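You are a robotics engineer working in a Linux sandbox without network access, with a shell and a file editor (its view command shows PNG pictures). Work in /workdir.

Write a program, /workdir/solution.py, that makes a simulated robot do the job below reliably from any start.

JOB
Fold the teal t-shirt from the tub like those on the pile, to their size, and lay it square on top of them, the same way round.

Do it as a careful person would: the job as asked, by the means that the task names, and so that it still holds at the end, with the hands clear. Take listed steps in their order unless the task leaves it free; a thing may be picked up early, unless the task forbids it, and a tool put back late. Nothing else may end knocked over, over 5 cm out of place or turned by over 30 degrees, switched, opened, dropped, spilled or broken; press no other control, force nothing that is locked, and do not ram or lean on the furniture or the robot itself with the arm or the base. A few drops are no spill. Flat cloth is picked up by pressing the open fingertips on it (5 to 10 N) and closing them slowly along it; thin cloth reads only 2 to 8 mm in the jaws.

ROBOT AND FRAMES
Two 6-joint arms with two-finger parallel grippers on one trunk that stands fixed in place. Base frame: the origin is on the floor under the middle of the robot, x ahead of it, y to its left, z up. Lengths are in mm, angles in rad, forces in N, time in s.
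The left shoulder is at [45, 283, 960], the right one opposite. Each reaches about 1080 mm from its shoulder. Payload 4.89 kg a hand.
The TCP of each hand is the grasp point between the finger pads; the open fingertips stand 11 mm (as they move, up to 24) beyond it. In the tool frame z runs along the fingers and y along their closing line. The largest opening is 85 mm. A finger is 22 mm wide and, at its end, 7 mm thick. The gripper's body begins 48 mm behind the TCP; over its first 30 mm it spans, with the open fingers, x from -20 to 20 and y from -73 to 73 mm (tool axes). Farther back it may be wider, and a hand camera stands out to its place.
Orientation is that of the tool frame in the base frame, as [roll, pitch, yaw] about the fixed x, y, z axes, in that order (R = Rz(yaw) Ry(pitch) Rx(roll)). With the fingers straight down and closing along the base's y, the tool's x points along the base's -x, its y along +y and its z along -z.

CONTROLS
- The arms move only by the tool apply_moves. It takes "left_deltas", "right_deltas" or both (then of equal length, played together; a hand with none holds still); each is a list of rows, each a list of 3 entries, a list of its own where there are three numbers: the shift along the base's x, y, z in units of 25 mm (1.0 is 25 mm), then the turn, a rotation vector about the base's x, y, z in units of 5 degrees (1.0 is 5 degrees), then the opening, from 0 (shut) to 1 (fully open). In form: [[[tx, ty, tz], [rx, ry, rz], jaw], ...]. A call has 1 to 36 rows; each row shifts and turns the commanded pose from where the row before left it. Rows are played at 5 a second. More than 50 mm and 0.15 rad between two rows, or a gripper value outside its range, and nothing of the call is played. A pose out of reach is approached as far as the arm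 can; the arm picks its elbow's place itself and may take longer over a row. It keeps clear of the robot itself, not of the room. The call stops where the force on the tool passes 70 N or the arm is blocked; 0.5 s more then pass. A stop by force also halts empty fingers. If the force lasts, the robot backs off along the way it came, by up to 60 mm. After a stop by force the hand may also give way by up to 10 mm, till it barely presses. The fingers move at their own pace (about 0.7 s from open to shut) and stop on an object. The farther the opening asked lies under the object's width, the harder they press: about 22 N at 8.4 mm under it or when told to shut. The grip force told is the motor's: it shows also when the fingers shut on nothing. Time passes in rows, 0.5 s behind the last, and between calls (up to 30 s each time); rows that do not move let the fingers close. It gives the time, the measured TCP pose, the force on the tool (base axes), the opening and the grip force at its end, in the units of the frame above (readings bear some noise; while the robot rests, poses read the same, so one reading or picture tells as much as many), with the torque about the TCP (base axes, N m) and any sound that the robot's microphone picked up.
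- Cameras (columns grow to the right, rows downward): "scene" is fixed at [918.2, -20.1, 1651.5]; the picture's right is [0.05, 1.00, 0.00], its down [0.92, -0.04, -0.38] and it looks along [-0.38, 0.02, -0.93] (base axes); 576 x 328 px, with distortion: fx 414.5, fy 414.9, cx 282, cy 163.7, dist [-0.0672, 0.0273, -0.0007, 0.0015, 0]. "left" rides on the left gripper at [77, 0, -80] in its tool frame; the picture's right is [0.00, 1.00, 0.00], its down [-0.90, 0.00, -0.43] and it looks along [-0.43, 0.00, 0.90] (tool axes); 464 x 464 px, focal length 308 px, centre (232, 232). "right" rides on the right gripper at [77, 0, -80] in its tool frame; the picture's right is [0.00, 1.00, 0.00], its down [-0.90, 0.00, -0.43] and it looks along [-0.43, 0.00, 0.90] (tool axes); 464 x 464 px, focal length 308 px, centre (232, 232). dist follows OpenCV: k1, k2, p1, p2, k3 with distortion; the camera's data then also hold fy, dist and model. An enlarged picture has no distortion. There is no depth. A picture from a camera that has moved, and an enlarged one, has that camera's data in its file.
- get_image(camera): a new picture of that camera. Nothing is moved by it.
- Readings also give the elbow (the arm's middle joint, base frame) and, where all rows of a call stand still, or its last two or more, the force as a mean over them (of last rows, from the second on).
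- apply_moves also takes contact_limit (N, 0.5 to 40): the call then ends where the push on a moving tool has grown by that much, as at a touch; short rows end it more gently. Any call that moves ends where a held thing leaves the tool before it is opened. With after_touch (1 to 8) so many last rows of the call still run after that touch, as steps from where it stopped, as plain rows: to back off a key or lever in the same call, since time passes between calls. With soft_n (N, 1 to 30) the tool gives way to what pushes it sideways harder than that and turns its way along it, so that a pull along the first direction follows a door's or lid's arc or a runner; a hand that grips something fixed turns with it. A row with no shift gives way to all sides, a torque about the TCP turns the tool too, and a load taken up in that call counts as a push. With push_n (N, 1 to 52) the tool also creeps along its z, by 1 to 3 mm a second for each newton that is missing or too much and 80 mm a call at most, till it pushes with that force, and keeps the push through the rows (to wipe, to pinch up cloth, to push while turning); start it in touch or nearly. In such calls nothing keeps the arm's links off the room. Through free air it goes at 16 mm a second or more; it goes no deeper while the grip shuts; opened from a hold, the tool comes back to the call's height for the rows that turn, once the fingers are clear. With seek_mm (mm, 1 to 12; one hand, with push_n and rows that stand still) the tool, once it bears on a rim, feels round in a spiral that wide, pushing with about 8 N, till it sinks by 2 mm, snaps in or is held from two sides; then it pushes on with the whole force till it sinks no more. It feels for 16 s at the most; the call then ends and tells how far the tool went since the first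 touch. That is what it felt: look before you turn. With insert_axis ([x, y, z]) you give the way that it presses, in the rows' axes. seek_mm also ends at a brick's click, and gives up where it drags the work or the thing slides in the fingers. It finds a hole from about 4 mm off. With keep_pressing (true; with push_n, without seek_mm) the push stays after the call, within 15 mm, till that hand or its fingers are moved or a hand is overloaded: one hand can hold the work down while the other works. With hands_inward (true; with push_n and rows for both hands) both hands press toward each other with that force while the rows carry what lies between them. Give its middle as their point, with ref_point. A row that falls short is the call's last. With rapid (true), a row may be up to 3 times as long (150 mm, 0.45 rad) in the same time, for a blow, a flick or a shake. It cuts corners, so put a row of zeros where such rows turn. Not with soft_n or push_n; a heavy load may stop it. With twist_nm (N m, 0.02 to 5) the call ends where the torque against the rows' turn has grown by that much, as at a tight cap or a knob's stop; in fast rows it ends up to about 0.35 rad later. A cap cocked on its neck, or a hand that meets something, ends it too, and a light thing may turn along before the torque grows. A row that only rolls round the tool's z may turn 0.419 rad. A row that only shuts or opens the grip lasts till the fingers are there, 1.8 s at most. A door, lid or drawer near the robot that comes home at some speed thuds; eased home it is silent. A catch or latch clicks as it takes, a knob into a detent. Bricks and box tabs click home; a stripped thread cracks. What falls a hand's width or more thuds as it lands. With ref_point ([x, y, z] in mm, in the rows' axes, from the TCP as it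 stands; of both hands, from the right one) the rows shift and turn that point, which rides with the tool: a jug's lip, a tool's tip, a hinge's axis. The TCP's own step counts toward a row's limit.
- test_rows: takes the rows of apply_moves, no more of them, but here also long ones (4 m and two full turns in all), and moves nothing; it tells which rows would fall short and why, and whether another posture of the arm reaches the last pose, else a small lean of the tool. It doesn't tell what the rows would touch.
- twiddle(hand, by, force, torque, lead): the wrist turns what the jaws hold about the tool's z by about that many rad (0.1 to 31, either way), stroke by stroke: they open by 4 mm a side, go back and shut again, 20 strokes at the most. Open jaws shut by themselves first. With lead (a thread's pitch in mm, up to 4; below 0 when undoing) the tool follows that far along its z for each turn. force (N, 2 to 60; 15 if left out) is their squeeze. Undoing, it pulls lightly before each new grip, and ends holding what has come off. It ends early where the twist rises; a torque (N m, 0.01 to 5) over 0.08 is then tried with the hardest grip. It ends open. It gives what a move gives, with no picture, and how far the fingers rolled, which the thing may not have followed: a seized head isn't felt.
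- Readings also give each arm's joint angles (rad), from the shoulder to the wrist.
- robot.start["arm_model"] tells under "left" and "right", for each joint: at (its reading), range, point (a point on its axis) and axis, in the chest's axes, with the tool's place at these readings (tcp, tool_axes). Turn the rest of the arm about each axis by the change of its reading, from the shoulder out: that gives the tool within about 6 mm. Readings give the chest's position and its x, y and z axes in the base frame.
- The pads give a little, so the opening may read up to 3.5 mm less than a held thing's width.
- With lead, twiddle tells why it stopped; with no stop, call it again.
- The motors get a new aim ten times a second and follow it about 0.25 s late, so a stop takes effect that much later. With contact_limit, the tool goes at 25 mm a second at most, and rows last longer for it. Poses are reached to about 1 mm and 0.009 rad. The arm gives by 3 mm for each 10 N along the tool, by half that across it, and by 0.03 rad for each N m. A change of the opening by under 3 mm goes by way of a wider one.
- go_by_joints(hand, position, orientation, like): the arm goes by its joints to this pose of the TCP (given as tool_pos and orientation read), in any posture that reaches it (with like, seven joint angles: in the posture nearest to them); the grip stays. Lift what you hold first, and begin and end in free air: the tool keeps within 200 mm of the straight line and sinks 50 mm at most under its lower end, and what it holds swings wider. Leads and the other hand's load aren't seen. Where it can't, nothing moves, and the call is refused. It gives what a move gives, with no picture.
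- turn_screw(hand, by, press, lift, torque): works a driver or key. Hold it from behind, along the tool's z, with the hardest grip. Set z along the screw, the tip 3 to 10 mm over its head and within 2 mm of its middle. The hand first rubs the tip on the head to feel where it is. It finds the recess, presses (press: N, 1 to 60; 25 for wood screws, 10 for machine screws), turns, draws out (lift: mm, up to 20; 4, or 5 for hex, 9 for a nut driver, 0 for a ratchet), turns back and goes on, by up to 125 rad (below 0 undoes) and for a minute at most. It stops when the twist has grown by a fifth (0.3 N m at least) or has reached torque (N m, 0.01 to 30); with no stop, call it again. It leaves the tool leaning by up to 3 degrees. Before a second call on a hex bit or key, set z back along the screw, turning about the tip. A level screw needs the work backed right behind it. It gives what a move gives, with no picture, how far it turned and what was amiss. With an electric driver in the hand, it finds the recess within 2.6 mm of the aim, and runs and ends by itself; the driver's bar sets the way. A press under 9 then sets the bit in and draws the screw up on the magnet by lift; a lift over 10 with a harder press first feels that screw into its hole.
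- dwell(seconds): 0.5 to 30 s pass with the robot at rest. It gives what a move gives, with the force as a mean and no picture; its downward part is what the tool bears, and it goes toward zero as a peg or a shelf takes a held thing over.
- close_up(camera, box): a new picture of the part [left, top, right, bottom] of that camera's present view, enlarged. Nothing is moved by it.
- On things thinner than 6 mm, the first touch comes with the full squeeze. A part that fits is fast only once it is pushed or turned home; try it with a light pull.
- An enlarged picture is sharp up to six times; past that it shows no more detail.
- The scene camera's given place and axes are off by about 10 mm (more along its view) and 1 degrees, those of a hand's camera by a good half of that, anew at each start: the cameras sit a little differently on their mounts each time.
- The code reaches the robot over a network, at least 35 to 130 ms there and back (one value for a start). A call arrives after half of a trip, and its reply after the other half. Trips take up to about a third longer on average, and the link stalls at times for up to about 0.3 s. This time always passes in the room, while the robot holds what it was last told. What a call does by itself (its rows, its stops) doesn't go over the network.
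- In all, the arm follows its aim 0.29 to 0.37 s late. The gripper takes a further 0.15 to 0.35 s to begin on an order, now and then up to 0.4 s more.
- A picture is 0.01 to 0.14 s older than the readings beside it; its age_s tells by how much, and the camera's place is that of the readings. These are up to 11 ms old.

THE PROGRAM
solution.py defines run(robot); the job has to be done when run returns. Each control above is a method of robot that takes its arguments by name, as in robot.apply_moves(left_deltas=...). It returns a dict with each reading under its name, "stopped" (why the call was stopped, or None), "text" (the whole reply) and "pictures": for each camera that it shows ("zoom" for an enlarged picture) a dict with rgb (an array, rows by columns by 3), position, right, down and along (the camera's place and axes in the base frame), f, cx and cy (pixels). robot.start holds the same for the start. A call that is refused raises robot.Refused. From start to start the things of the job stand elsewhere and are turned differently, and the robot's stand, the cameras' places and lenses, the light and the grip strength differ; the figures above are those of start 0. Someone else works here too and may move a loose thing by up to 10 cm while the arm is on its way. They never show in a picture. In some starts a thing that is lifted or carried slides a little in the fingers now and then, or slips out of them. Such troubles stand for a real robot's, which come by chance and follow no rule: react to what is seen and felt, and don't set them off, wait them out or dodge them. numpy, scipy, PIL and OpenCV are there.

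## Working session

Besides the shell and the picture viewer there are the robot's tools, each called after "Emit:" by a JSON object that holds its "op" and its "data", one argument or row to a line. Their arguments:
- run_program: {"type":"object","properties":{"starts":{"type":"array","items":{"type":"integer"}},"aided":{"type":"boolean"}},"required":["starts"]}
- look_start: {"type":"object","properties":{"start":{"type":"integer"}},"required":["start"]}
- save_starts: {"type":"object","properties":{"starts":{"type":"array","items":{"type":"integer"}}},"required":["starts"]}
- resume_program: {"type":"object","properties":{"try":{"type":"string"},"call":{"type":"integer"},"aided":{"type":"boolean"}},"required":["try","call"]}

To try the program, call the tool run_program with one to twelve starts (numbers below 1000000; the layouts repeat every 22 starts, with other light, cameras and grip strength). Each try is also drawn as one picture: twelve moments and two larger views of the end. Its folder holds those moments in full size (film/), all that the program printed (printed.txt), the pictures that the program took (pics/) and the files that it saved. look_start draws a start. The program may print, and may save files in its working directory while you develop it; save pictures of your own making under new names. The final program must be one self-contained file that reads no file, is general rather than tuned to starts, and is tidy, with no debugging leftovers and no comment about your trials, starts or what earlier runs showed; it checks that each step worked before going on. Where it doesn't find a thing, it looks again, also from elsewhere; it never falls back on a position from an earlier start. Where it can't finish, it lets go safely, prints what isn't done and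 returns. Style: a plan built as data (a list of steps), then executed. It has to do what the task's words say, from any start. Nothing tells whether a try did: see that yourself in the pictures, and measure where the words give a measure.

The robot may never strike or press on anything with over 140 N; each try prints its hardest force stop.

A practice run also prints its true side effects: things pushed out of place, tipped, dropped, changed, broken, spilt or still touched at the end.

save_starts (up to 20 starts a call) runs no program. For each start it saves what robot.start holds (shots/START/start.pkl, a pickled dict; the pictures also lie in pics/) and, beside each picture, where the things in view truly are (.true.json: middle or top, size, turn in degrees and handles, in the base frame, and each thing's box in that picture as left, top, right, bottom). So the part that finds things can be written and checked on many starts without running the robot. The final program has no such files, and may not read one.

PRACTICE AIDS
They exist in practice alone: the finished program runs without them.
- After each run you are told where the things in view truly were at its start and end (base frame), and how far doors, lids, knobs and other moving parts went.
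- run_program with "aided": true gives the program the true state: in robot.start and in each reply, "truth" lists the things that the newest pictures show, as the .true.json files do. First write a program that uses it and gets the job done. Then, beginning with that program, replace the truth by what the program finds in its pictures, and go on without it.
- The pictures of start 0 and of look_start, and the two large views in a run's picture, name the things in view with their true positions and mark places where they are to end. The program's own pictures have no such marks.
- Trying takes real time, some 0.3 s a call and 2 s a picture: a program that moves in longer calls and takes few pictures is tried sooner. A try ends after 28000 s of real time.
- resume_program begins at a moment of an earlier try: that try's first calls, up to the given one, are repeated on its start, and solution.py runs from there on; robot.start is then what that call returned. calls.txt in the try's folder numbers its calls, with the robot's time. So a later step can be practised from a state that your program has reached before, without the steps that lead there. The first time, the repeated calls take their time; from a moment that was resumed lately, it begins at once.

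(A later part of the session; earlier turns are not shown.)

View /workdir/pics/m.png

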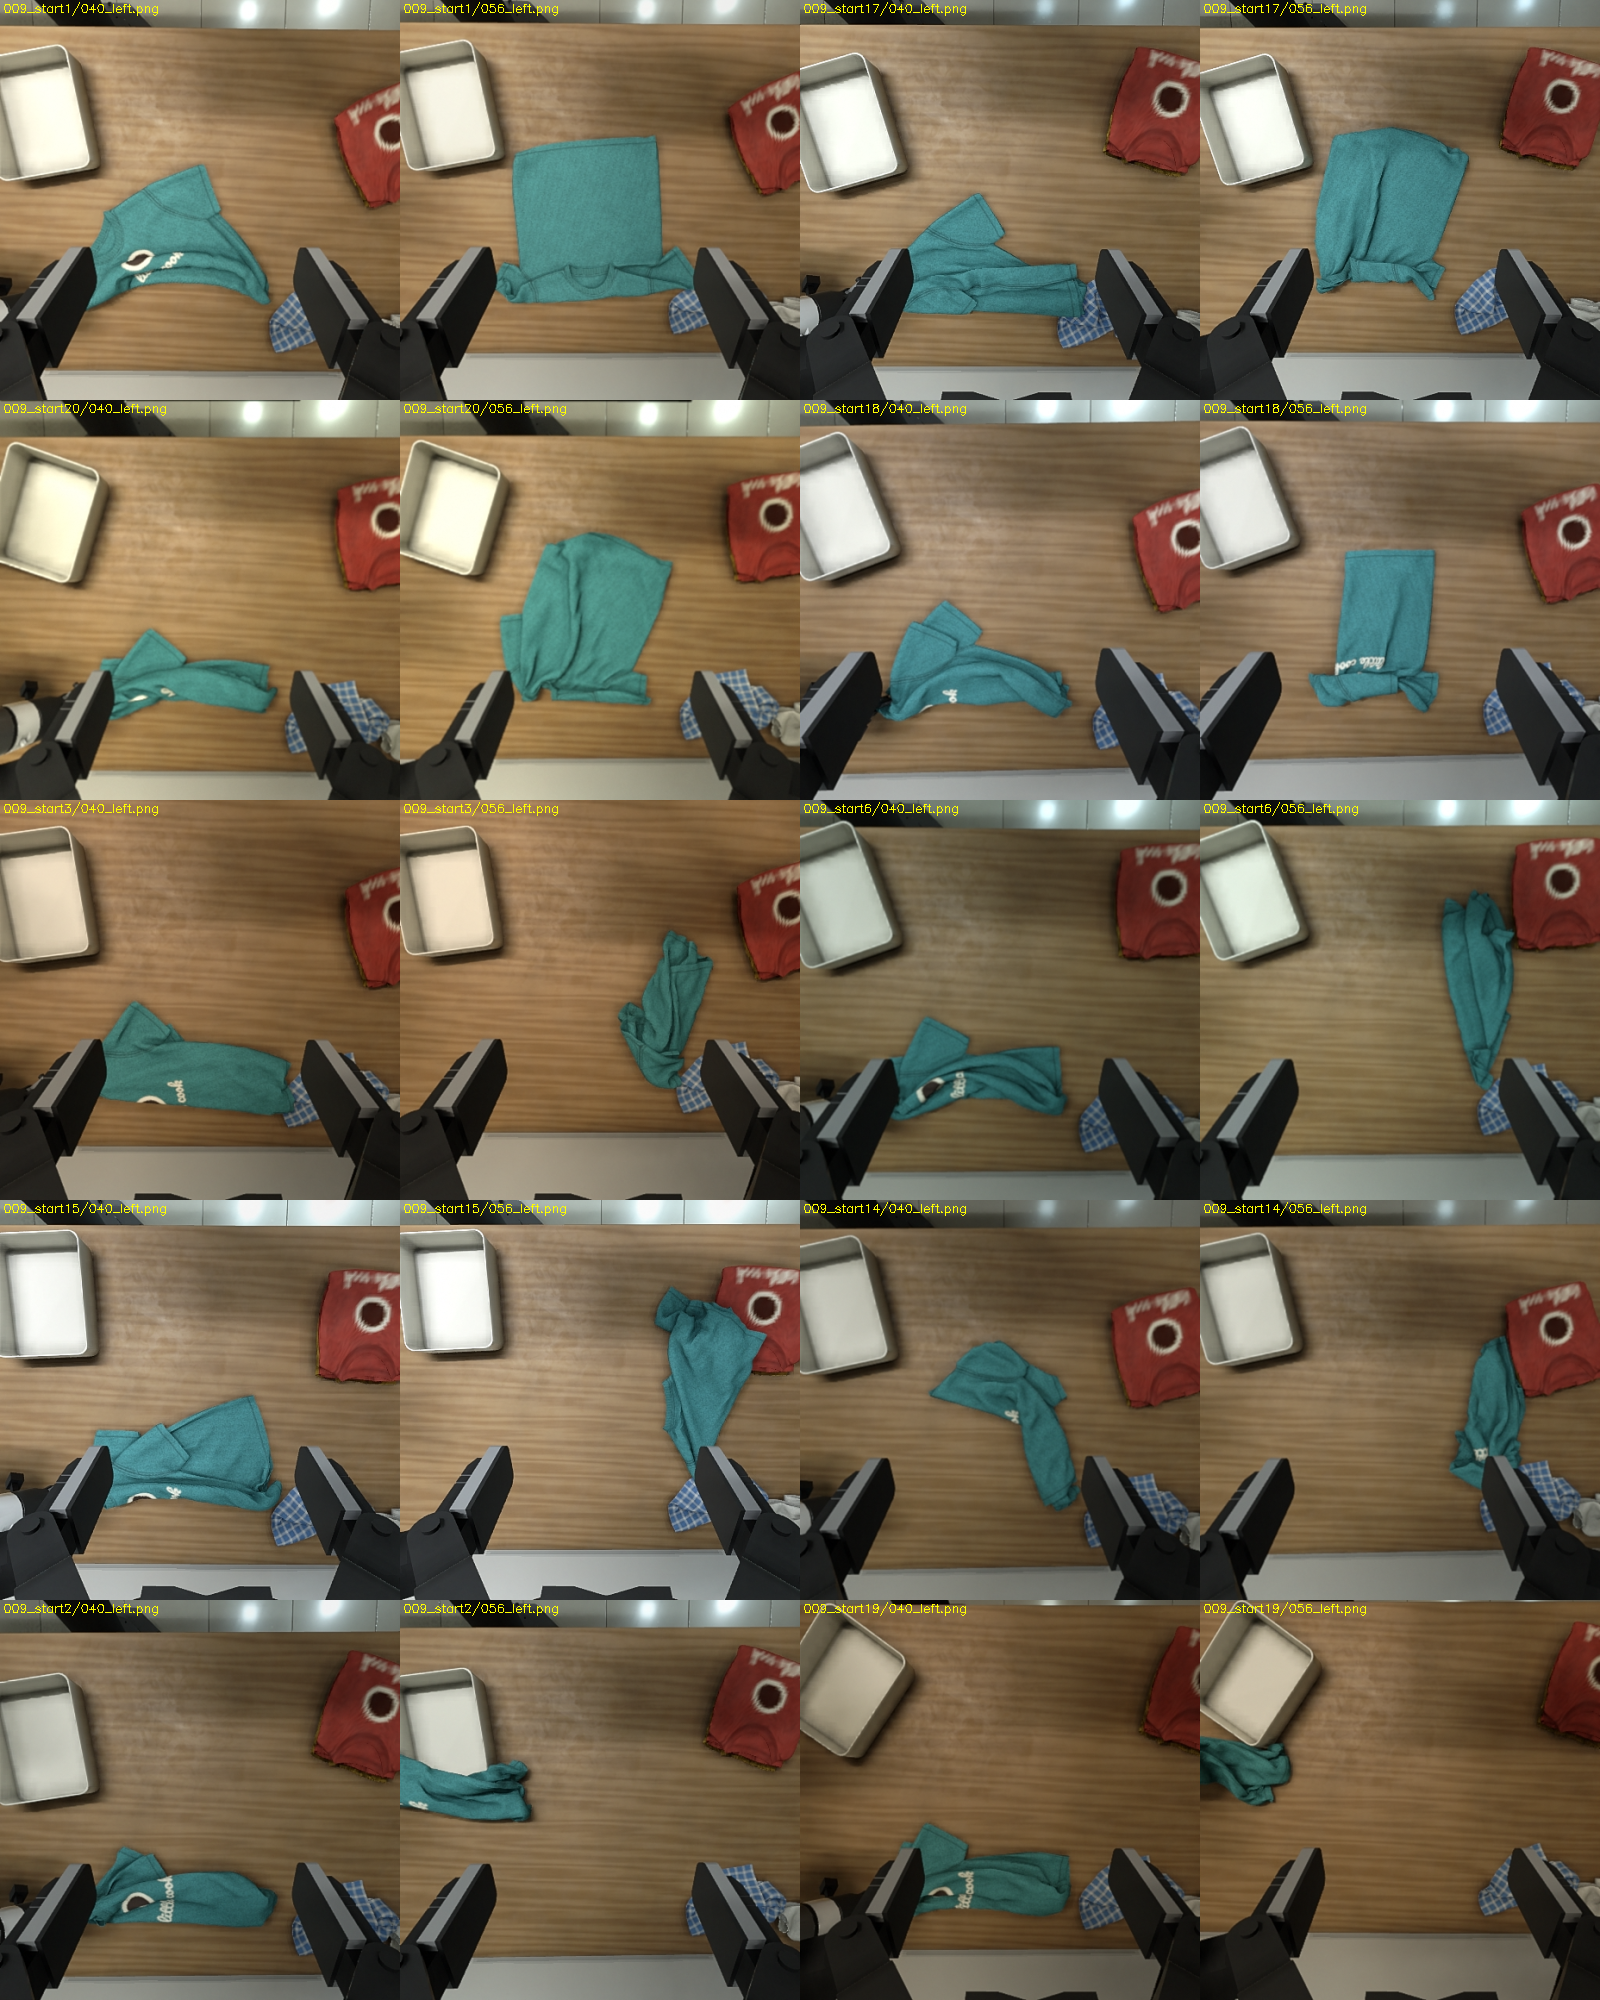

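```bash
cd /workdir; ls; cat lib.py; cat mk.sh
```

```text
e1.py
e2.py
fake.py
lib.py
lib2.py
mk.sh
mont.py
pics
runs
shots
solution.py
start0
viz.py
import numpy as np, cv2, pickle, time
from scipy.spatial.transform import Rotation as Rot
def log(*a):
    with open('log.txt','a') as f: print(*a,file=f)
def rpy2R(o): return Rot.from_euler('xyz',o).as_matrix()
def down(yaw=0,pitch=0,roll=0):
    """tool straight down, turned by yaw (deg) about z; pitch>0 leans fingers forward (along turned x)"""
    R0=np.diag([-1.,1,-1])
    return Rot.from_euler('z',yaw,degrees=True).as_matrix()@Rot.from_euler('y',-pitch,degrees=True).as_matrix()@Rot.from_euler('x',roll,degrees=True).as_matrix()@R0
class Arms:
    def __init__(s,robot):
        s.r=robot; s.last=robot.start
        s.p={h:np.array(robot.start[h+'_tool_pos'],float) for h in('left','right')}
        s.R={h:rpy2R(robot.start[h+'_orientation']) for h in('left','right')}
        s.j={h:(1.0 if robot.start[h+'_width']>70 else 0.0) for h in('left','right')}
        s.log=[]
    def sync(s,h):
        s.p[h]=np.array(s.last[h+'_tool_pos'],float); s.R[h]=rpy2R(s.last[h+'_orientation'])
    def rows(s,h,p=None,R=None,j=None,n=1):
        p=s.p[h] if p is None else np.array(p,float); R=s.R[h] if R is None else R; j=s.j[h] if j is None else j
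        d=(p-s.p[h])/n/25; w=Rot.from_matrix(R@s.R[h].T).as_rotvec(degrees=True)/n/5
        out=[[d.tolist(),w.tolist(),float(j)] for _ in range(n)]
        s.p[h]=p;s.R[h]=R;s.j[h]=j
        return out
    def need(s,h,p=None,R=None,j=None,step=45):
        p=s.p[h] if p is None else np.array(p,float); R=s.R[h] if R is None else R
        return int(max(1,np.ceil(np.linalg.norm(p-s.p[h])/step),np.ceil(np.linalg.norm(Rot.from_matrix(R@s.R[h].T).as_rotvec())/0.14)))
    def play(s,rows,**kw):
        n=len(next(iter(rows.values())))
        for i in range(0,n,36):
            s.last=s.r.apply_moves(**{h+'_deltas':v[i:i+36] for h,v in rows.items()},**kw)
            if s.last['stopped']: log('STOP',s.last['stopped']); break
        for h in rows:
            e=np.linalg.norm(np.array(s.last[h+'_tool_pos'])-s.p[h])
            if e>6: log('off',h,round(e),[l for l in s.last['text'].split('\n') if ': [' not in l and '_width' not in l and 'grasp_f' not in l])
            if s.last['stopped'] or e>6 or kw: s.sync(h)
        return s.last
    def go(s,step=45,n=1,kw={},**t):
        n=max([n]+[s.need(h,*v,step=step) for h,v in t.items()])
        return s.play({h:s.rows(h,*v,n=n) for h,v in t.items()},**kw)
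    def snap(s,cam,name=None):
        r=s.r.get_image(camera=cam)
        return r['pictures'][cam]
def project(c,P):
    d=np.asarray(P,float)-c['position']
    z=d@c['along']; z=np.where(z>1,z,np.nan)
    x=d@c['right']/z; y=d@c['down']/z
    if 'dist' in c and c['dist'] is not None:
        k1,k2,p1,p2,k3=c['dist']; r2=x*x+y*y; k=1+k1*r2+k2*r2*r2+k3*r2**3
        x,y=x*k+2*p1*x*y+p2*(r2+2*x*x), y*k+p1*(r2+2*y*y)+2*p2*x*y
    return np.stack([c['f']*x+c['cx'],c.get('fy',c['f'])*y+c['cy']],-1)
def backproj(c,uv,z):
    uv=np.asarray(uv,float); x=(uv[...,0]-c['cx'])/c['f']; y=(uv[...,1]-c['cy'])/c.get('fy',c['f'])
    if 'dist' in c:
        q=cv2.undistortPoints(np.stack([x,y],-1).reshape(-1,1,2),np.eye(3),np.array(c['dist'],float)).reshape(uv.shape); x,y=q[...,0],q[...,1]
    d=x[...,None]*c['right']+y[...,None]*c['down']+c['along']
    return c['position']+d*((z-c['position'][2])/d[...,2])[...,None]

def brief(r,h='left'):
    t=(r.get('truth') or [{}])
    return f"t={r['t']} {h} p={r[h+'_tool_pos']} F={r[h+'_force']} w={r[h+'_width']} g={r[h+'_grasp_force']} stop={r['stopped']} "+' | '.join(l for l in r['text'].split('\n')[1:] if ': [' not in l and '_width' not in l and 'grasp_f' not in l)
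def shirt(r):
    for t in r.get('truth') or []:
        if 'shirt' in t['name']: return t
def aim(h,eye,target,up=(0,0,1)):
    """TCP pose that puts the hand camera at eye looking at target; picture top toward up"""
    eye=np.array(eye,float); al=np.array(target,float)-eye; al/=np.linalg.norm(al)
    dn=-np.array(up,float); dn-=al*(dn@al); dn/=np.linalg.norm(dn); rt=np.cross(dn,al)
    C=np.array([[0,1,0],[-.903,0,-.429],[-.429,0,.903]]).T
    R=np.stack([rt,dn,al],1)@C.T
    R=Rot.from_matrix(R).as_matrix()
    return eye-R@np.array([77,0,-80.]),R
def ik(h,p,R):
    """joint angles and the share of full stretch; None where there is no solution"""
    p=np.array(p,float); R=np.array(R,float)
    if h=='right':
        M=np.diag([1.,-1,1]); p=M@p; R=M@R@M
    W=p-242*R[:,2]-[60,420,960]; r=np.hypot(W[0],W[1])
    if r<140: return None
    az=np.arctan2(W[1],W[0])+np.arcsin(134/r)
    e=np.array([np.cos(az),np.sin(az),0]); l=np.array([-e[1],e[0],0]); up=np.array([0,0,1.])
    z=R[:,2]; th=np.arctan2(-(z@e),-z[2])
    u=np.cos(th)*e-np.sin(th)*up
    E=W-100*u; a,b=E@e,E[2]; d=np.hypot(a,b)
    q4=np.arccos(np.clip((d*d-425**2-392**2)/(2*425*392),-1,1))
    q2=np.arctan2(a,b)-np.arctan2(392*np.sin(q4),425+392*np.cos(q4))
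    q6=np.pi/2+np.arcsin(np.clip(z@l,-1,1))
    q7=np.arctan2(-(R[:,1]@u),-(R[:,0]@u))
    return np.array([-az,q2,0,q4,q2+q4-th,q6,q7]),d/817
def orient(zdir,xdir):
    z=np.array(zdir,float);z/=np.linalg.norm(z);x=np.array(xdir,float);x=x-z*(x@z);x/=np.linalg.norm(x)
    return np.stack([x,np.cross(z,x),z],1)
POS={0: [589.8, 225.3, 1105.8], 1: [602.6, 201.7, 1040.3], 2: [536.4, 163.0, 1105.2], 3: [628.3, 174.5, 1070.3], 4: [594.2, 372.1, 1064.0], 5: [494.7, 430.7, 1089.5], 6: [622.2, 210.0, 1104.7], 7: [577.0, 420.2, 1087.1], 8: [570.7, 548.6, 1089.4], 9: [570.9, 311.9, 1012.9], 10: [639.9, 365.2, 1043.6], 11: [557.5, 318.2, 1062.0], 12: [488.9, 488.7, 1046.4], 13: [584.3, 327.6, 1095.8], 14: [506.2, 332.2, 1028.2], 15: [509.2, 234.2, 1095.6], 16: [652.2, 300.2, 1031.6], 17: [542.2, 142.6, 1069.4], 18: [511.4, 230.0, 1107.8], 19: [557.8, 54.7, 1069.7], 20: [532.6, 174.7, 1103.3], 21: [526.3, 323.5, 1019.4], 22: [673.8, 333.4, 1078.9], 23: [611.2, 199.0, 1024.4]}
def which(robot): return min(POS,key=lambda k:np.linalg.norm(np.array(POS[k])-robot.start['left_tool_pos']))
def thing(r,n):
    for t in r.get('truth') or []:
        if n in t['name']: return t
def sb(r):
    s=shirt(r)
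    return None if s is None else (np.array(s['own_corners']+[s['neck']],int).tolist(),s['top_z'],s['lies_open'])
Z=[[0,0,0],[0,0,0]]
def pinch(a,h,xy,R,j=0.5,zt=740,force=7):
    p=np.array([xy[0],xy[1],zt+0.])
    a.go(**{h:(p-R[:,2]*120,R,j)})
    a.go(step=25,**{h:(p-R[:,2]*32,R,j)})
    rows=[Z+[j]]*5+[Z+[float(x)] for x in np.linspace(j,0,6)[1:]]+[Z+[0]]*2
    a.j[h]=0
    r=a.play({h:rows},push_n=force); log('pinch',brief(r,h)); return r
#!/bin/bash
cat lib.py lib2.py $1 > solution.py
```

```bash
cd /workdir; cat lib2.py; cat e2.py; cat fake.py; cat viz.py mont.py
```

```text
from scipy.spatial.transform import Slerp
T0=time.time()
HANDS=('left','right')
def unit(v): v=np.asarray(v,float); return v/np.linalg.norm(v)
def azv(a): return np.array([np.cos(np.radians(a)),np.sin(np.radians(a)),0.])
UP=np.array([0,0,1.])
class Bot:
    def __init__(s,robot):
        s.r=robot; s.last=robot.start
        s.jaw={h:(1.0 if robot.start[h+'_width']>70 else 0.0) for h in HANDS}
        s.n=0
    def pos(s,h): return np.array(s.last[h+'_tool_pos'],float)
    def rot(s,h): return rpy2R(s.last[h+'_orientation'])
    def width(s,h): return s.last[h+'_width']
    def call(s,rows,**kw):
        s.last=r=s.r.apply_moves(**{h+'_deltas':v for h,v in rows.items()},**kw); s.n+=1
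        for h,v in rows.items(): s.jaw[h]=v[-1][2]
        extra=[l for l in r['text'].split('\n')[1:] if ': [' not in l and '_width' not in l and 'grasp_f' not in l]
        log(f"#{s.n} t={r['t']} real={time.time()-T0:.0f} n={len(v)}",*[f"{h[0]}={np.round(r[h+'_tool_pos']).astype(int).tolist()} F={r[h+'_force']} w={r[h+'_width']} g={r[h+'_grasp_force']}" for h in rows],r['stopped'] or '',*extra,sb(r) or '')
        return r
    def move(s,step=48,rest=0,kw={},**paths):
        """paths: hand -> list of (p,R,jaw) waypoints (None keeps); the hands pass their waypoints together"""
        paths={h:(v if isinstance(v,list) else [v]) for h,v in paths.items()}
        K=max(len(v) for v in paths.values()); W={}
        for h,v in paths.items():
            w=[(s.pos(h),s.rot(h),s.jaw[h])]
            for k in range(K):
                t=(tuple(v[k])+(None,)*3)[:3] if k<len(v) else (None,)*3
                w.append(tuple(w[-1][i] if t[i] is None else (np.array(t[i],float) if i<2 else t[i]) for i in range(3)))
            W[h]=w
        turn=0.145*max(1,step/48)
        cost=[max(1e-3,max(max(np.linalg.norm(w[k+1][0]-w[k][0])/step,Rot.from_matrix(w[k+1][1]@w[k][1].T).magnitude()/turn) for w in W.values())) for k in range(K)]
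        cum=np.r_[0,np.cumsum(cost)]
        n=int(np.ceil(cum[-1]+1.7)); sp=np.minimum(1,np.minimum((np.arange(n)+1)/2,(n-np.arange(n))**1.5/5)); 
        while sp.sum()<cum[-1]: n+=1; sp=np.minimum(1,np.minimum((np.arange(n)+1)/2,(n-np.arange(n))**1.5/5))
        ts=np.clip(np.r_[0,np.cumsum(sp)]/sp.sum()*cum[-1],0,cum[-1])
        rows={}
        for h,w in W.items():
            P=np.stack([np.interp(ts,cum,[x[0][i] for x in w]) for i in range(3)],1)
            Q=Slerp(cum,Rot.from_matrix([x[1] for x in w]))(ts)
            J=[w[min(K,max(1,np.searchsorted(cum,t)))][2] for t in ts[1:]]
            rows[h]=[[((P[i+1]-P[i])/25).tolist(),((Q[i+1]*Q[i].inv()).as_rotvec(degrees=True)/5).tolist(),float(J[i])] for i in range(n)]+[Z+[float(w[-1][2])]]*rest
            bad=[i for i in range(1,n+1) if not ok(h,P[i],Q[i].as_matrix())]
            if bad: log('REACH',h,bad,P[bad[0]].round(),ik(h,P[bad[0]],Q[bad[0]].as_matrix()))
        kw=dict(kw)
        if step>50: kw['rapid']=True
        for i in range(0,n+rest,36):
            r=s.call({h:v[i:i+36] for h,v in rows.items()},**kw)
            if r['stopped']: break
        e={h:round(float(np.linalg.norm(s.pos(h)-W[h][-1][0])),1) for h in W}
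        if max(e.values())>3: log('   err',e)
        return r
    def grip(s,n=4,**j): return s.call({h:[Z+[float(v)]]*n for h,v in j.items()})
    def look(s,cam):
        s.n+=1; return s.r.get_image(camera=cam)['pictures'][cam]
    def zoom(s,cam,box):
        s.n+=1; return s.r.close_up(camera=cam,box=[int(x) for x in box])['pictures']['zoom']
def teal(rgb):
    f=cv2.GaussianBlur(rgb.astype(np.float32),(0,0),0.8)+1
    r,g,b=f[...,0],f[...,1],f[...,2]
    return (r<0.68*g)&(b>0.72*g)&(b<1.2*g)&(g-r>6)
BASE={'left':np.array([60,420,960.]),'right':np.array([60,-420,960.])}
def radial(h,p):
    d=np.array(p[:2])-BASE[h][:2]; a=np.degrees(np.arctan2(d[1],d[0])); return a
def carve(views,axis,ztop):
    g=np.arange(-160,161,4.); zs=np.arange(ztop-760,ztop-120,4.)
    P=np.stack(np.meshgrid(axis[0]+g,axis[1]+g,zs,indexing='ij'),-1); ok=np.ones(P.shape[:3],bool)
    for c in views:
        m=cv2.dilate(teal(c['rgb']).astype(np.uint8),np.ones((3,3)))
        uv=np.nan_to_num(project(c,P),nan=-1).astype(int); ins=(uv>=0).all(-1)&(uv[...,0]<m.shape[1])&(uv[...,1]<m.shape[0])
        ok&=ins&(m[uv[...,1].clip(0,m.shape[0]-1),uv[...,0].clip(0,m.shape[1]-1)]>0)
    from scipy import ndimage
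    lab,n=ndimage.label(ok)
    if n==0: return None
    return P[lab==np.argmax(np.bincount(lab.ravel())[1:])+1]
def eye_pose(eye,target): return aim('',eye,target,up=(0,0,-1))
def press_pinch(b,h,xy,R,j=0.5,zt=740,force=7):
    p=np.array([xy[0],xy[1],zt+0.])
    b.move(**{h:[(p-R[:,2]*130,R,j),(p-R[:,2]*34,R,j)]})
    rows=[Z+[j]]*3+[Z+[float(x)] for x in np.linspace(j,0,6)[1:]]+[Z+[0]]*1
    return b.call({h:rows},push_n=force)

def ok(h,p,R,full=0.988):
    s=ik(h,p,R)
    if s is None: return False
    q,st=s
    return st<full and q[3]<2.65 and -1.1<q[4]<4.7 and .4<q[5]<2.74 and abs(q[6])<2.95 and -1.3<q[1]<1.9
def run(robot):
    b=Bot(robot); k=which(robot); log(k,time.ctime())
    sh=shirt(robot.start); c=np.array(sh['centre']); tub=np.array(thing(robot.start,'tub')['centre'])
    if tub[1]>300:
        yaw=thing(robot.start,'tub')['yaw']; g=tub+azv(yaw+90)*92
        b.move(left=[((g[0],g[1],900),down(yaw),.5),((g[0],g[1],790),)]);b.look('left')
        b.grip(left=0)
        b.move(step=30,left=[(b.pos('left')+[0,280,0],),(b.pos('left')+[400,280,0],)]); b.look('left'); b.look('scene'); log(b.last['truth'])
        b.move(step=30,left=[((g[0],g[1]+280,790),),((g[0],g[1],790),)]); b.look('scene'); log(b.last['truth'])
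        b.grip(left=.5); b.move(left=((g[0],g[1],1000),)); return
    yc=tub[1]+330
    S=np.array([700,max(0,tub[1]),1520.])
    AZ={'left':radial('left',S)-2,'right':radial('right',S)+15}
    def viewpose(h,da,z,d=330): return eye_pose([*(S-azv(AZ[h]+da)*d)[:2],z],[S[0],S[1],z+40])
    b.move(step=100,left=[((c[0],c[1],960),down(-30,15),.7)],right=viewpose('right',-35,1150))
    b.move(left=((c[0],c[1],sh['top_z']-35),))
    b.grip(left=0)
    b.move(left=[((c[0]-30,c[1]+30,1150),down(-30,30)),(S,down(AZ['left'],65))],rest=3)
    holder,free='left','right'
    for rep in range(2):
        sg=1 if free=='right' else -1
        v=[b.look(free)]
        b.move(step=100,**{free:viewpose(free,10*sg,1150 if rep==0 else 1020)})
        v.append(b.look(free))
        V=carve(v,S,S[2]); z0=V[:,2].min(); tip=V[(V[:,2]<z0+35)].mean(0); tip[2]=z0+24
        log('tip',tip.round(),'len',b.pos(holder)[2]-tip[2])
        d=azv(AZ[free]); R=down(AZ[free],80 if rep==0 else 70)
        b.move(step=100,**{free:(tip-d*110,R,1)}); b.look(free)
        b.move(**{free:(tip+d*8,)}); b.look(free)
        b.grip(**{free:0}); b.look(free)
        L=np.linalg.norm(b.pos(holder)-b.pos(free))
        if rep==0:
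            b.move(**{free:[(tip-d*130+[0,0,120],down(AZ[free],70)),(S-d*150-[0,0,120],down(AZ[free],45))],holder:[(S-azv(AZ[holder])*60-[0,0,40],),(S-azv(AZ[holder])*150-[0,0,120],down(AZ[holder],45))]})
            b.grip(**{holder:1})
            b.move(**{holder:[(S-azv(AZ[holder])*280-[0,0,120],),viewpose(holder,35,1020)],free:[(S-d*80-[0,0,60],down(AZ[free],60)),(S,down(AZ[free],70))]},rest=3)
            holder,free=free,holder
    log('diag',L)
    yr=yc-50-L/2; yl=yr+L-10
    RR,RL=down(60,25),down(-60,25)
    b.move(left=[(b.pos('left')+[0,150,60],down(-40,55)),((520,yl,1200),RL)],right=[(b.pos('right')+[0,-50,-100],),((520,yr,1200),RR)],rest=2)
    for cam in ('left','right','scene'): b.look(cam)
    b.move(left=[((520,yl,1060),),((780,yl,850),),((840,yl,780),down(-50,35))],right=[((520,yr,1060),),((780,yr,850),),((840,yr,780),RR)])
    b.grip(left=.6)
    b.move(step=100,left=[((780,yl+50,900),),((600,yc,1250),down(0,-20),1)]); b.look('left'); b.look('right')
    sh=shirt(b.last); F=np.array(sh['own_corners']); 
    i=2+np.argmax(np.linalg.norm(F[2:]-b.pos('right'),axis=1)); s2=F[i]; d=unit((np.array(sh['neck'])-s2)*[1,1,0]); yaw=np.degrees(np.arctan2(d[1],d[0]))
    log('S2',s2,yaw)
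    press_pinch(b,'left',s2+d*15,down(yaw))
    span=420
    b.move(left=[(b.pos('left')+[0,0,150],),((420,yc+span/2,1270),down(-60,15))],right=[(b.pos('right')+[-50,0,150],),((420,yc-span/2,1270),down(60,25))],rest=2)
    b.look('scene')
    b.move(step=12,left=(b.pos('left')+[0,70,0],),right=(b.pos('right')-[0,70,0],),kw=dict(contact_limit=3))
    for cam in ('left','right','scene'): b.look(cam)
    yl,yr=b.pos('left')[1]-5,b.pos('right')[1]+5
    b.move(left=[((350,yl,1130),),((740,yl,840),),((840,yl,780),down(-50,25))],right=[((350,yr,1130),),((740,yr,840),),((840,yr,780),)])
    b.grip(left=.6,right=.6)
    b.move(step=100,left=[((800,yl+50,900),),((620,yc,1280),down(0,-20),1)],right=[((800,yr-50,900),),((550,yr-250,1100),)]); b.look('left');b.zoom('left',[82,60,382,360]); b.look('scene')
"""kinematics-only stand-in for the robot, to catch slips of the pen before a real try"""
import pickle,json,numpy as np,sys
from scipy.spatial.transform import Rotation as Rot
class Fake:
    class Refused(Exception): pass
    def __init__(s,k):
        s.start=pickle.load(open(f'shots/{k}/start.pkl','rb')); s.start['truth']=json.load(open(f'shots/{k}/pics/000_scene.true.json'))['things']
        s.st=dict(s.start); s.st['text']='t'
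    def apply_moves(s,**kw):
        for h in('left','right'):
            rows=kw.get(h+'_deltas')
            if rows is None: continue
            assert 1<=len(rows)<=36
            p=np.array(s.st[h+'_tool_pos'],float);R=Rot.from_euler('xyz',s.st[h+'_orientation']);m=3 if kw.get('rapid') else 1
            for d,w,j in rows:
                assert np.linalg.norm(d)*25<=50*m and np.radians(np.linalg.norm(w)*5)<=.15*m and 0<=j<=1,(d,w,j)
                p+=np.array(d)*25;R=Rot.from_rotvec(np.array(w)*5,degrees=True)*R
            s.st[h+'_tool_pos']=p.tolist();s.st[h+'_orientation']=R.as_euler('xyz').tolist();s.st[h+'_width']=max(4,j*85);n=len(rows)
        s.st['t']=round(s.st['t']+n*.2+.6,1); return dict(s.st)
    def get_image(s,camera): return {'pictures':s.start['pictures']}
    def close_up(s,camera,box): return {'pictures':{'zoom':s.start['pictures'][camera]}}
from lib import *
import json,glob,os
def loadpic(f):
    c=json.load(open(f.replace('.png','.json')))
    for k in('position','right','down','along'): c[k]=np.array(c[k],float)
    c['rgb']=cv2.imread(f)[...,::-1].copy(); return c
def ortho(c,z=740,x0=150,x1=1200,y0=-450,y1=1450,res=4):
    # picture: up = +x, left = +y
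    X,Y=np.meshgrid(np.arange(x1,x0,-res),np.arange(y1,y0,-res),indexing='ij')
    uv=project(c,np.stack([X,Y,np.full(X.shape,z)],-1)).astype(np.float32)
    uv=np.nan_to_num(uv,nan=-5)
    im=cv2.remap(c['rgb'],uv[...,0]-.5,uv[...,1]-.5,cv2.INTER_LINEAR)
    return im
import cv2,numpy as np,sys
def mont(files,out,cols=3,w=None,label=True):
    ims=[cv2.imread(f) if isinstance(f,str) else f for f in files]
    H=max(i.shape[0] for i in ims);W=max(i.shape[1] for i in ims)
    res=[]
    for f,i in zip(files,ims):
        c=np.zeros((H,W,3),np.uint8);c[:i.shape[0],:i.shape[1]]=i
        if w: c=cv2.resize(c,(w,int(H*w/W)),interpolation=cv2.INTER_AREA if w<W else cv2.INTER_CUBIC)
        if label and isinstance(f,str): cv2.putText(c,'/'.join(f.split('/')[-3::2])[-30:],(3,12),0,0.4,(0,255,255),1)
        res.append(c)
    while len(res)%cols: res.append(res[0]*0)
    cv2.imwrite(out,np.vstack([np.hstack(res[i:i+cols]) for i in range(0,len(res),cols)]))
if __name__=='__main__':
    mont(sys.argv[3:],'pics/m.png',int(sys.argv[1]),int(sys.argv[2]) or None)
```

View /workdir/start0/pics/000_scene.png

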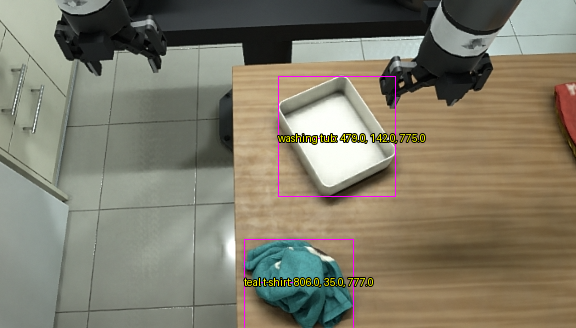

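```bash
cd /workdir; ls runs; ls runs/009_start1/pics; cat runs/009_start1/log.txt | cut -c1-330; ls runs/005_start0/pics; cat shots/0/pics/000_scene.true.json
```

```text
002_start1
004_start0
005_start0
005_start1
005_start10
005_start2
005_start3
005_start4
005_start5
005_start6
005_start7
005_start8
005_start9
006_start11
006_start12
006_start13
006_start14
006_start15
006_start16
006_start17
006_start18
006_start19
006_start20
006_start21
007_start0
008_start1
008_start17
008_start19
008_start2
008_start20
008_start3
008_start4
008_start6
009_start1
009_start12
009_start14
009_start15
009_start17
009_start18
009_start19
009_start2
009_start20
009_start3
009_start6
009_start8
000_left.json
000_left.png
000_right.json
000_right.png
000_scene.json
000_scene.png
006_right.json
006_right.png
009_right.json
009_right.png
011_right.json
011_right.png
013_right.json
013_right.png
016_right.json
016_right.png
021_left.json
021_left.png
024_left.json
024_left.png
026_left.json
026_left.png
028_left.json
028_left.png
031_left.json
031_left.png
033_left.json
033_left.png
034_right.json
034_right.png
035_scene.json
035_scene.png
040_left.json
040_left.png
041_right.json
041_right.png
047_scene.json
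047_scene.png
049_left.json
049_left.png
050_right.json
050_right.png
051_scene.json
051_scene.png
056_left.json
056_left.png
057_zoom.json
057_zoom.png
058_scene.json
058_scene.png
1 Tue Dec 22 04:45:56 2026
#1 t=1.9 real=2 n=6 l=[772, 19, 959] F=[-0.3, -0.2, 0.3] w=59.2 g=0.0 r=[480, 15, 1198] F=[-0.3, -0.1, -0.2] w=85.0 g=0.0  ([[745, -59, 742], [747, 28, 741], [875, 20, 741], [687, -21, 742], [855, 87, 742]], 869.0, 0.16)
#2 t=3.7 real=21 n=5 l=[772, 19, 835] F=[-0.6, -0.3, 0.4] w=59.2 g=0.0  ([[745, -59, 741], [747, 28, 741], [875, 20, 741], [687, -21, 742], [855, 87, 743]], 841.0, 0.16)
#3 t=7.4 real=103 n=4 l=[772, 19, 835] F=[0.3, 0.3, -0.8] w=5.8 g=22.2  ([[745, -60, 742], [747, 28, 741], [875, 20, 741], [687, -21, 742], [855, 88, 744]], 843.0, 0.16)
#4 t=12.2 real=187 n=20 l=[700, 88, 1520] F=[0.5, -0.1, -0.8] w=5.8 g=22.7  ([[784, 22, 1350], [719, 53, 1383], [779, 104, 1233], [747, -8, 1247], [689, 80, 1243]], 1544.0, 0.1)
#6 t=14.0 real=215 n=5 r=[599, -116, 1198] F=[0.5, 0.1, -0.1] w=85.0 g=0.1  ([[784, 22, 1350], [720, 54, 1383], [780, 106, 1233], [749, -7, 1247], [691, 80, 1242]], 1544.0, 0.1)
tip [ 693.   32. 1248.] len 271.9000000000001
#8 t=15.6 real=243 n=3 r=[628, -58, 1249] F=[-0.3, 0.5, 0.4] w=85.0 g=0.0  ([[785, 23, 1350], [720, 54, 1383], [779, 106, 1233], [749, -7, 1247], [691, 81, 1242]], 1544.0, 0.1)
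#10 t=17.4 real=276 n=5 r=[698, 39, 1248] F=[0.3, 0.2, 0.5] w=85.0 g=0.1  ([[785, 22, 1351], [723, 57, 1383], [783, 115, 1235], [762, 7, 1245], [699, 95, 1243]], 1544.0, 0.09)
#12 t=22.2 real=351 n=4 r=[698, 39, 1247] F=[-0.2, 0.1, -0.3] w=3.0 g=33.7  ([[785, 30, 1348], [722, 65, 1382], [794, 121, 1239], [737, 47, 1239], [706, 106, 1243]], 1544.0, 0.08)
#14 t=24.9 real=394 n=9 r=[610, -32, 1400] F=[0.0, -0.1, -0.8] w=3.0 g=33.7 l=[569, 162, 1400] F=[-0.3, -0.2, -0.5] w=5.8 g=21.7  ([[617, 120, 1205], [562, 106, 1260], [573, 195, 1098], [633, -33, 1372], [623, 11, 1245]], 1430.0, 0.14)
#15 t=27.4 real=432 n=4 l=[570, 162, 1400] F=[0.9, 0.0, 0.5] w=85.5 g=0.0  ([[641, -60, 1048], [613, -29, 887], [646, -75, 983], [634, -32, 1372], [677, -53, 1261]], 1426.0, 0.11)
#16 t=31.3 real=475 n=16 l=[472, 67, 1068] F=[-0.3, 0.4, -0.5] w=85.5 g=0.2 r=[700, 89, 1521] F=[-0.2, 0.0, -1.4] w=3.0 g=33.7  ([[741, 101, 1178], [727, 140, 1021], [749, 96, 1110], [729, 96, 1502], [771, 81, 1392]], 1548.0, 0.1)
#18 t=33.2 real=492 n=5 l=[521, 234, 1067] F=[-0.4, 0.2, 0.9] w=85.5 g=0.1  ([[739, 102, 1178], [717, 141, 1021], [746, 98, 1110], [729, 96, 1502], [771, 83, 1391]], 1548.0, 0.11)
tip [ 713.  143. 1048.] len 472.5
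#20 t=34.9 real=509 n=3 l=[618, 198, 1050] F=[0.8, -0.3, -0.6] w=85.5 g=0.1  ([[740, 100, 1178], [721, 141, 1021], [748, 96, 1110], [729, 95, 1502], [772, 82, 1392]], 1548.0, 0.1)
#22 t=36.7 real=530 n=5 l=[720, 139, 1047] F=[-0.9, -0.5, -1.1] w=85.5 g=0.0  ([[741, 100, 1178], [732, 134, 1022], [749, 96, 1110], [729, 95, 1502], [772, 82, 1392]], 1548.0, 0.1)
#24 t=43.1 real=604 n=4 l=[721, 140, 1047] F=[0.2, 0.0, 0.3] w=2.1 g=12.1  ([[743, 99, 1178], [764, 127, 1031], [751, 96, 1110], [728, 96, 1501], [773, 85, 1392]], 1548.0, 0.1)
diag 476.7576428333372
#26 t=46.9 real=654 n=15 l=[521, 597, 1199] F=[-0.4, 0.5, -0.6] w=2.1 g=11.8 r=[520, 130, 1199] F=[-0.4, -0.1, -0.7] w=3.0 g=33.8  ([[557, 386, 905], [538, 591, 1159], [522, 428, 871], [544, 128, 1166], [543, 194, 1034]], 1224.0, 0.25)
#30 t=50.7 real=707 n=14 l=[840, 597, 780] F=[0.1, -0.2, 0.2] w=2.1 g=11.6 r=[840, 130, 781] F=[-0.6, -0.3, 0.2] w=3.0 g=34.1  ([[584, 390, 741], [854, 583, 741], [536, 420, 743], [870, 137, 747], [702, 186, 742]], 807.0, 0.47)
#31 t=53.2 real=735 n=4 l=[840, 597, 780] F=[-0.8, -0.2, -0.8] w=51.3 g=0.1  ([[584, 390, 742], [845, 569, 743], [536, 420, 743], [870, 137, 747], [702, 186, 742]], 807.0, 0.47)
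#32 t=55.6 real=764 n=8 l=[599, 420, 1250] F=[-1.2, 0.0, 0.4] w=85.0 g=0.1  ([[584, 389, 742], [843, 576, 742], [536, 420, 743], [871, 136, 747], [703, 186, 742]], 807.0, 0.47)
S2 [536. 420. 743.] -54.48549073871313
#35 t=58.9 real=800 n=12 l=[546, 406, 775] F=[-0.9, 0.1, 0.8] w=42.5 g=0.1  ([[584, 389, 742], [843, 576, 742], [536, 420, 743], [871, 136, 747], [703, 186, 742]], 807.0, 0.47)
#36 t=63.0 real=849 n=9 l=[547, 407, 766] F=[1.3, 1.3, 6.6] w=2.5 g=33.4  ([[583, 389, 741], [842, 576, 742], [539, 418, 744], [871, 136, 747], [703, 186, 742]], 807.0, 0.47)
#37 t=67.3 real=903 n=18 l=[419, 629, 1266] F=[0.1, -0.7, 0.3] w=2.5 g=34.2 r=[420, 210, 1270] F=[0.4, 0.2, -0.6] w=3.0 g=33.6  ([[458, 215, 888], [446, 549, 862], [415, 635, 1240], [429, 215, 1227], [394, 369, 1187]], 1295.0, 0.16)
   err {'left': 4.5, 'right': 0.6}
#39 t=69.7 real=928 n=8 l=[418, 659, 1266] F=[-0.8, -3.5, 0.8] w=2.5 g=33.7 r=[421, 179, 1269] F=[-0.6, 3.3, -0.6] w=3.0 g=33.4 stopped in row 5 (left hand): the force on the tool changed by as much as was asked; the commanded pose now lies on the row's line, as far along as the tool got stopped in row 5 (left hand): the force o
   err {'left': 39.6, 'right': 39.4}
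#43 t=74.3 real=984 n=18 l=[839, 656, 781] F=[0.8, -1.4, -0.3] w=2.5 g=33.7 r=[840, 184, 782] F=[0.6, 1.6, -0.2] w=3.0 g=33.8  ([[540, 231, 742], [500, 545, 743], [837, 658, 755], [839, 190, 747], [819, 370, 748]], 805.0, 0.76)
#44 t=76.8 real=1009 n=4 l=[840, 656, 781] F=[-0.4, 0.3, 0.9] w=51.0 g=0.0 r=[840, 183, 781] F=[-0.9, 0.4, 1.0] w=50.9 g=0.1  ([[549, 231, 741], [494, 544, 743], [845, 666, 753], [843, 189, 749], [812, 395, 746]], 779.0, 0.8)
#45 t=79.4 real=1022 n=9 l=[620, 418, 1280] F=[0.3, -0.4, 0.3] w=85.1 g=0.1 r=[549, -65, 1100] F=[0.2, 0.2, 0.7] w=50.9 g=0.0  ([[549, 231, 741], [494, 544, 743], [843, 666, 749], [843, 189, 749], [812, 395, 746]], 779.0, 0.8)
000_left.json
000_left.png
000_right.json
000_right.png
000_scene.json
000_scene.png
002_left.json
002_left.png
004_left.json
004_left.png
007_left.json
007_left.png
{"time_s": 0.0, "things": [{"name": "teal t-shirt", "centre": [806.0, 35.0, 777.0], "corners": [[716.0, 11.0, 747.0], [766.0, -80.0, 758.0], [909.0, 88.0, 746.0], [857.0, 141.0, 755.0]], "top_z": 869.0, "own_corners": [[820.0, -47.0, 742.0], [780.0, 31.0, 741.0], [896.0, 85.0, 741.0], [750.0, -40.0, 742.0]], "lies_open": 0.16, "neck": [847.0, 134.0, 742.0], "box": [244, 239, 353, 331]}, {"name": "washing tub", "centre": [479.0, 142.0, 775.0], "size": [240.0, 190.0, 70.0], "yaw": 24.0, "tilt": 0, "foot_top_z": [740.0, 810.0], "box": [278, 76, 395, 196]}]}
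```

```bash
cd /workdir; python3 mont.py 3 0 runs/009_start1/pics/040_left.png runs/009_start1/pics/056_left.png runs/009_start1/pics/057_zoom.png runs/005_start0/pics/002_left.png runs/005_start0/pics/004_left.png runs/005_start0/pics/007_left.png
```

```text
(no output)
```

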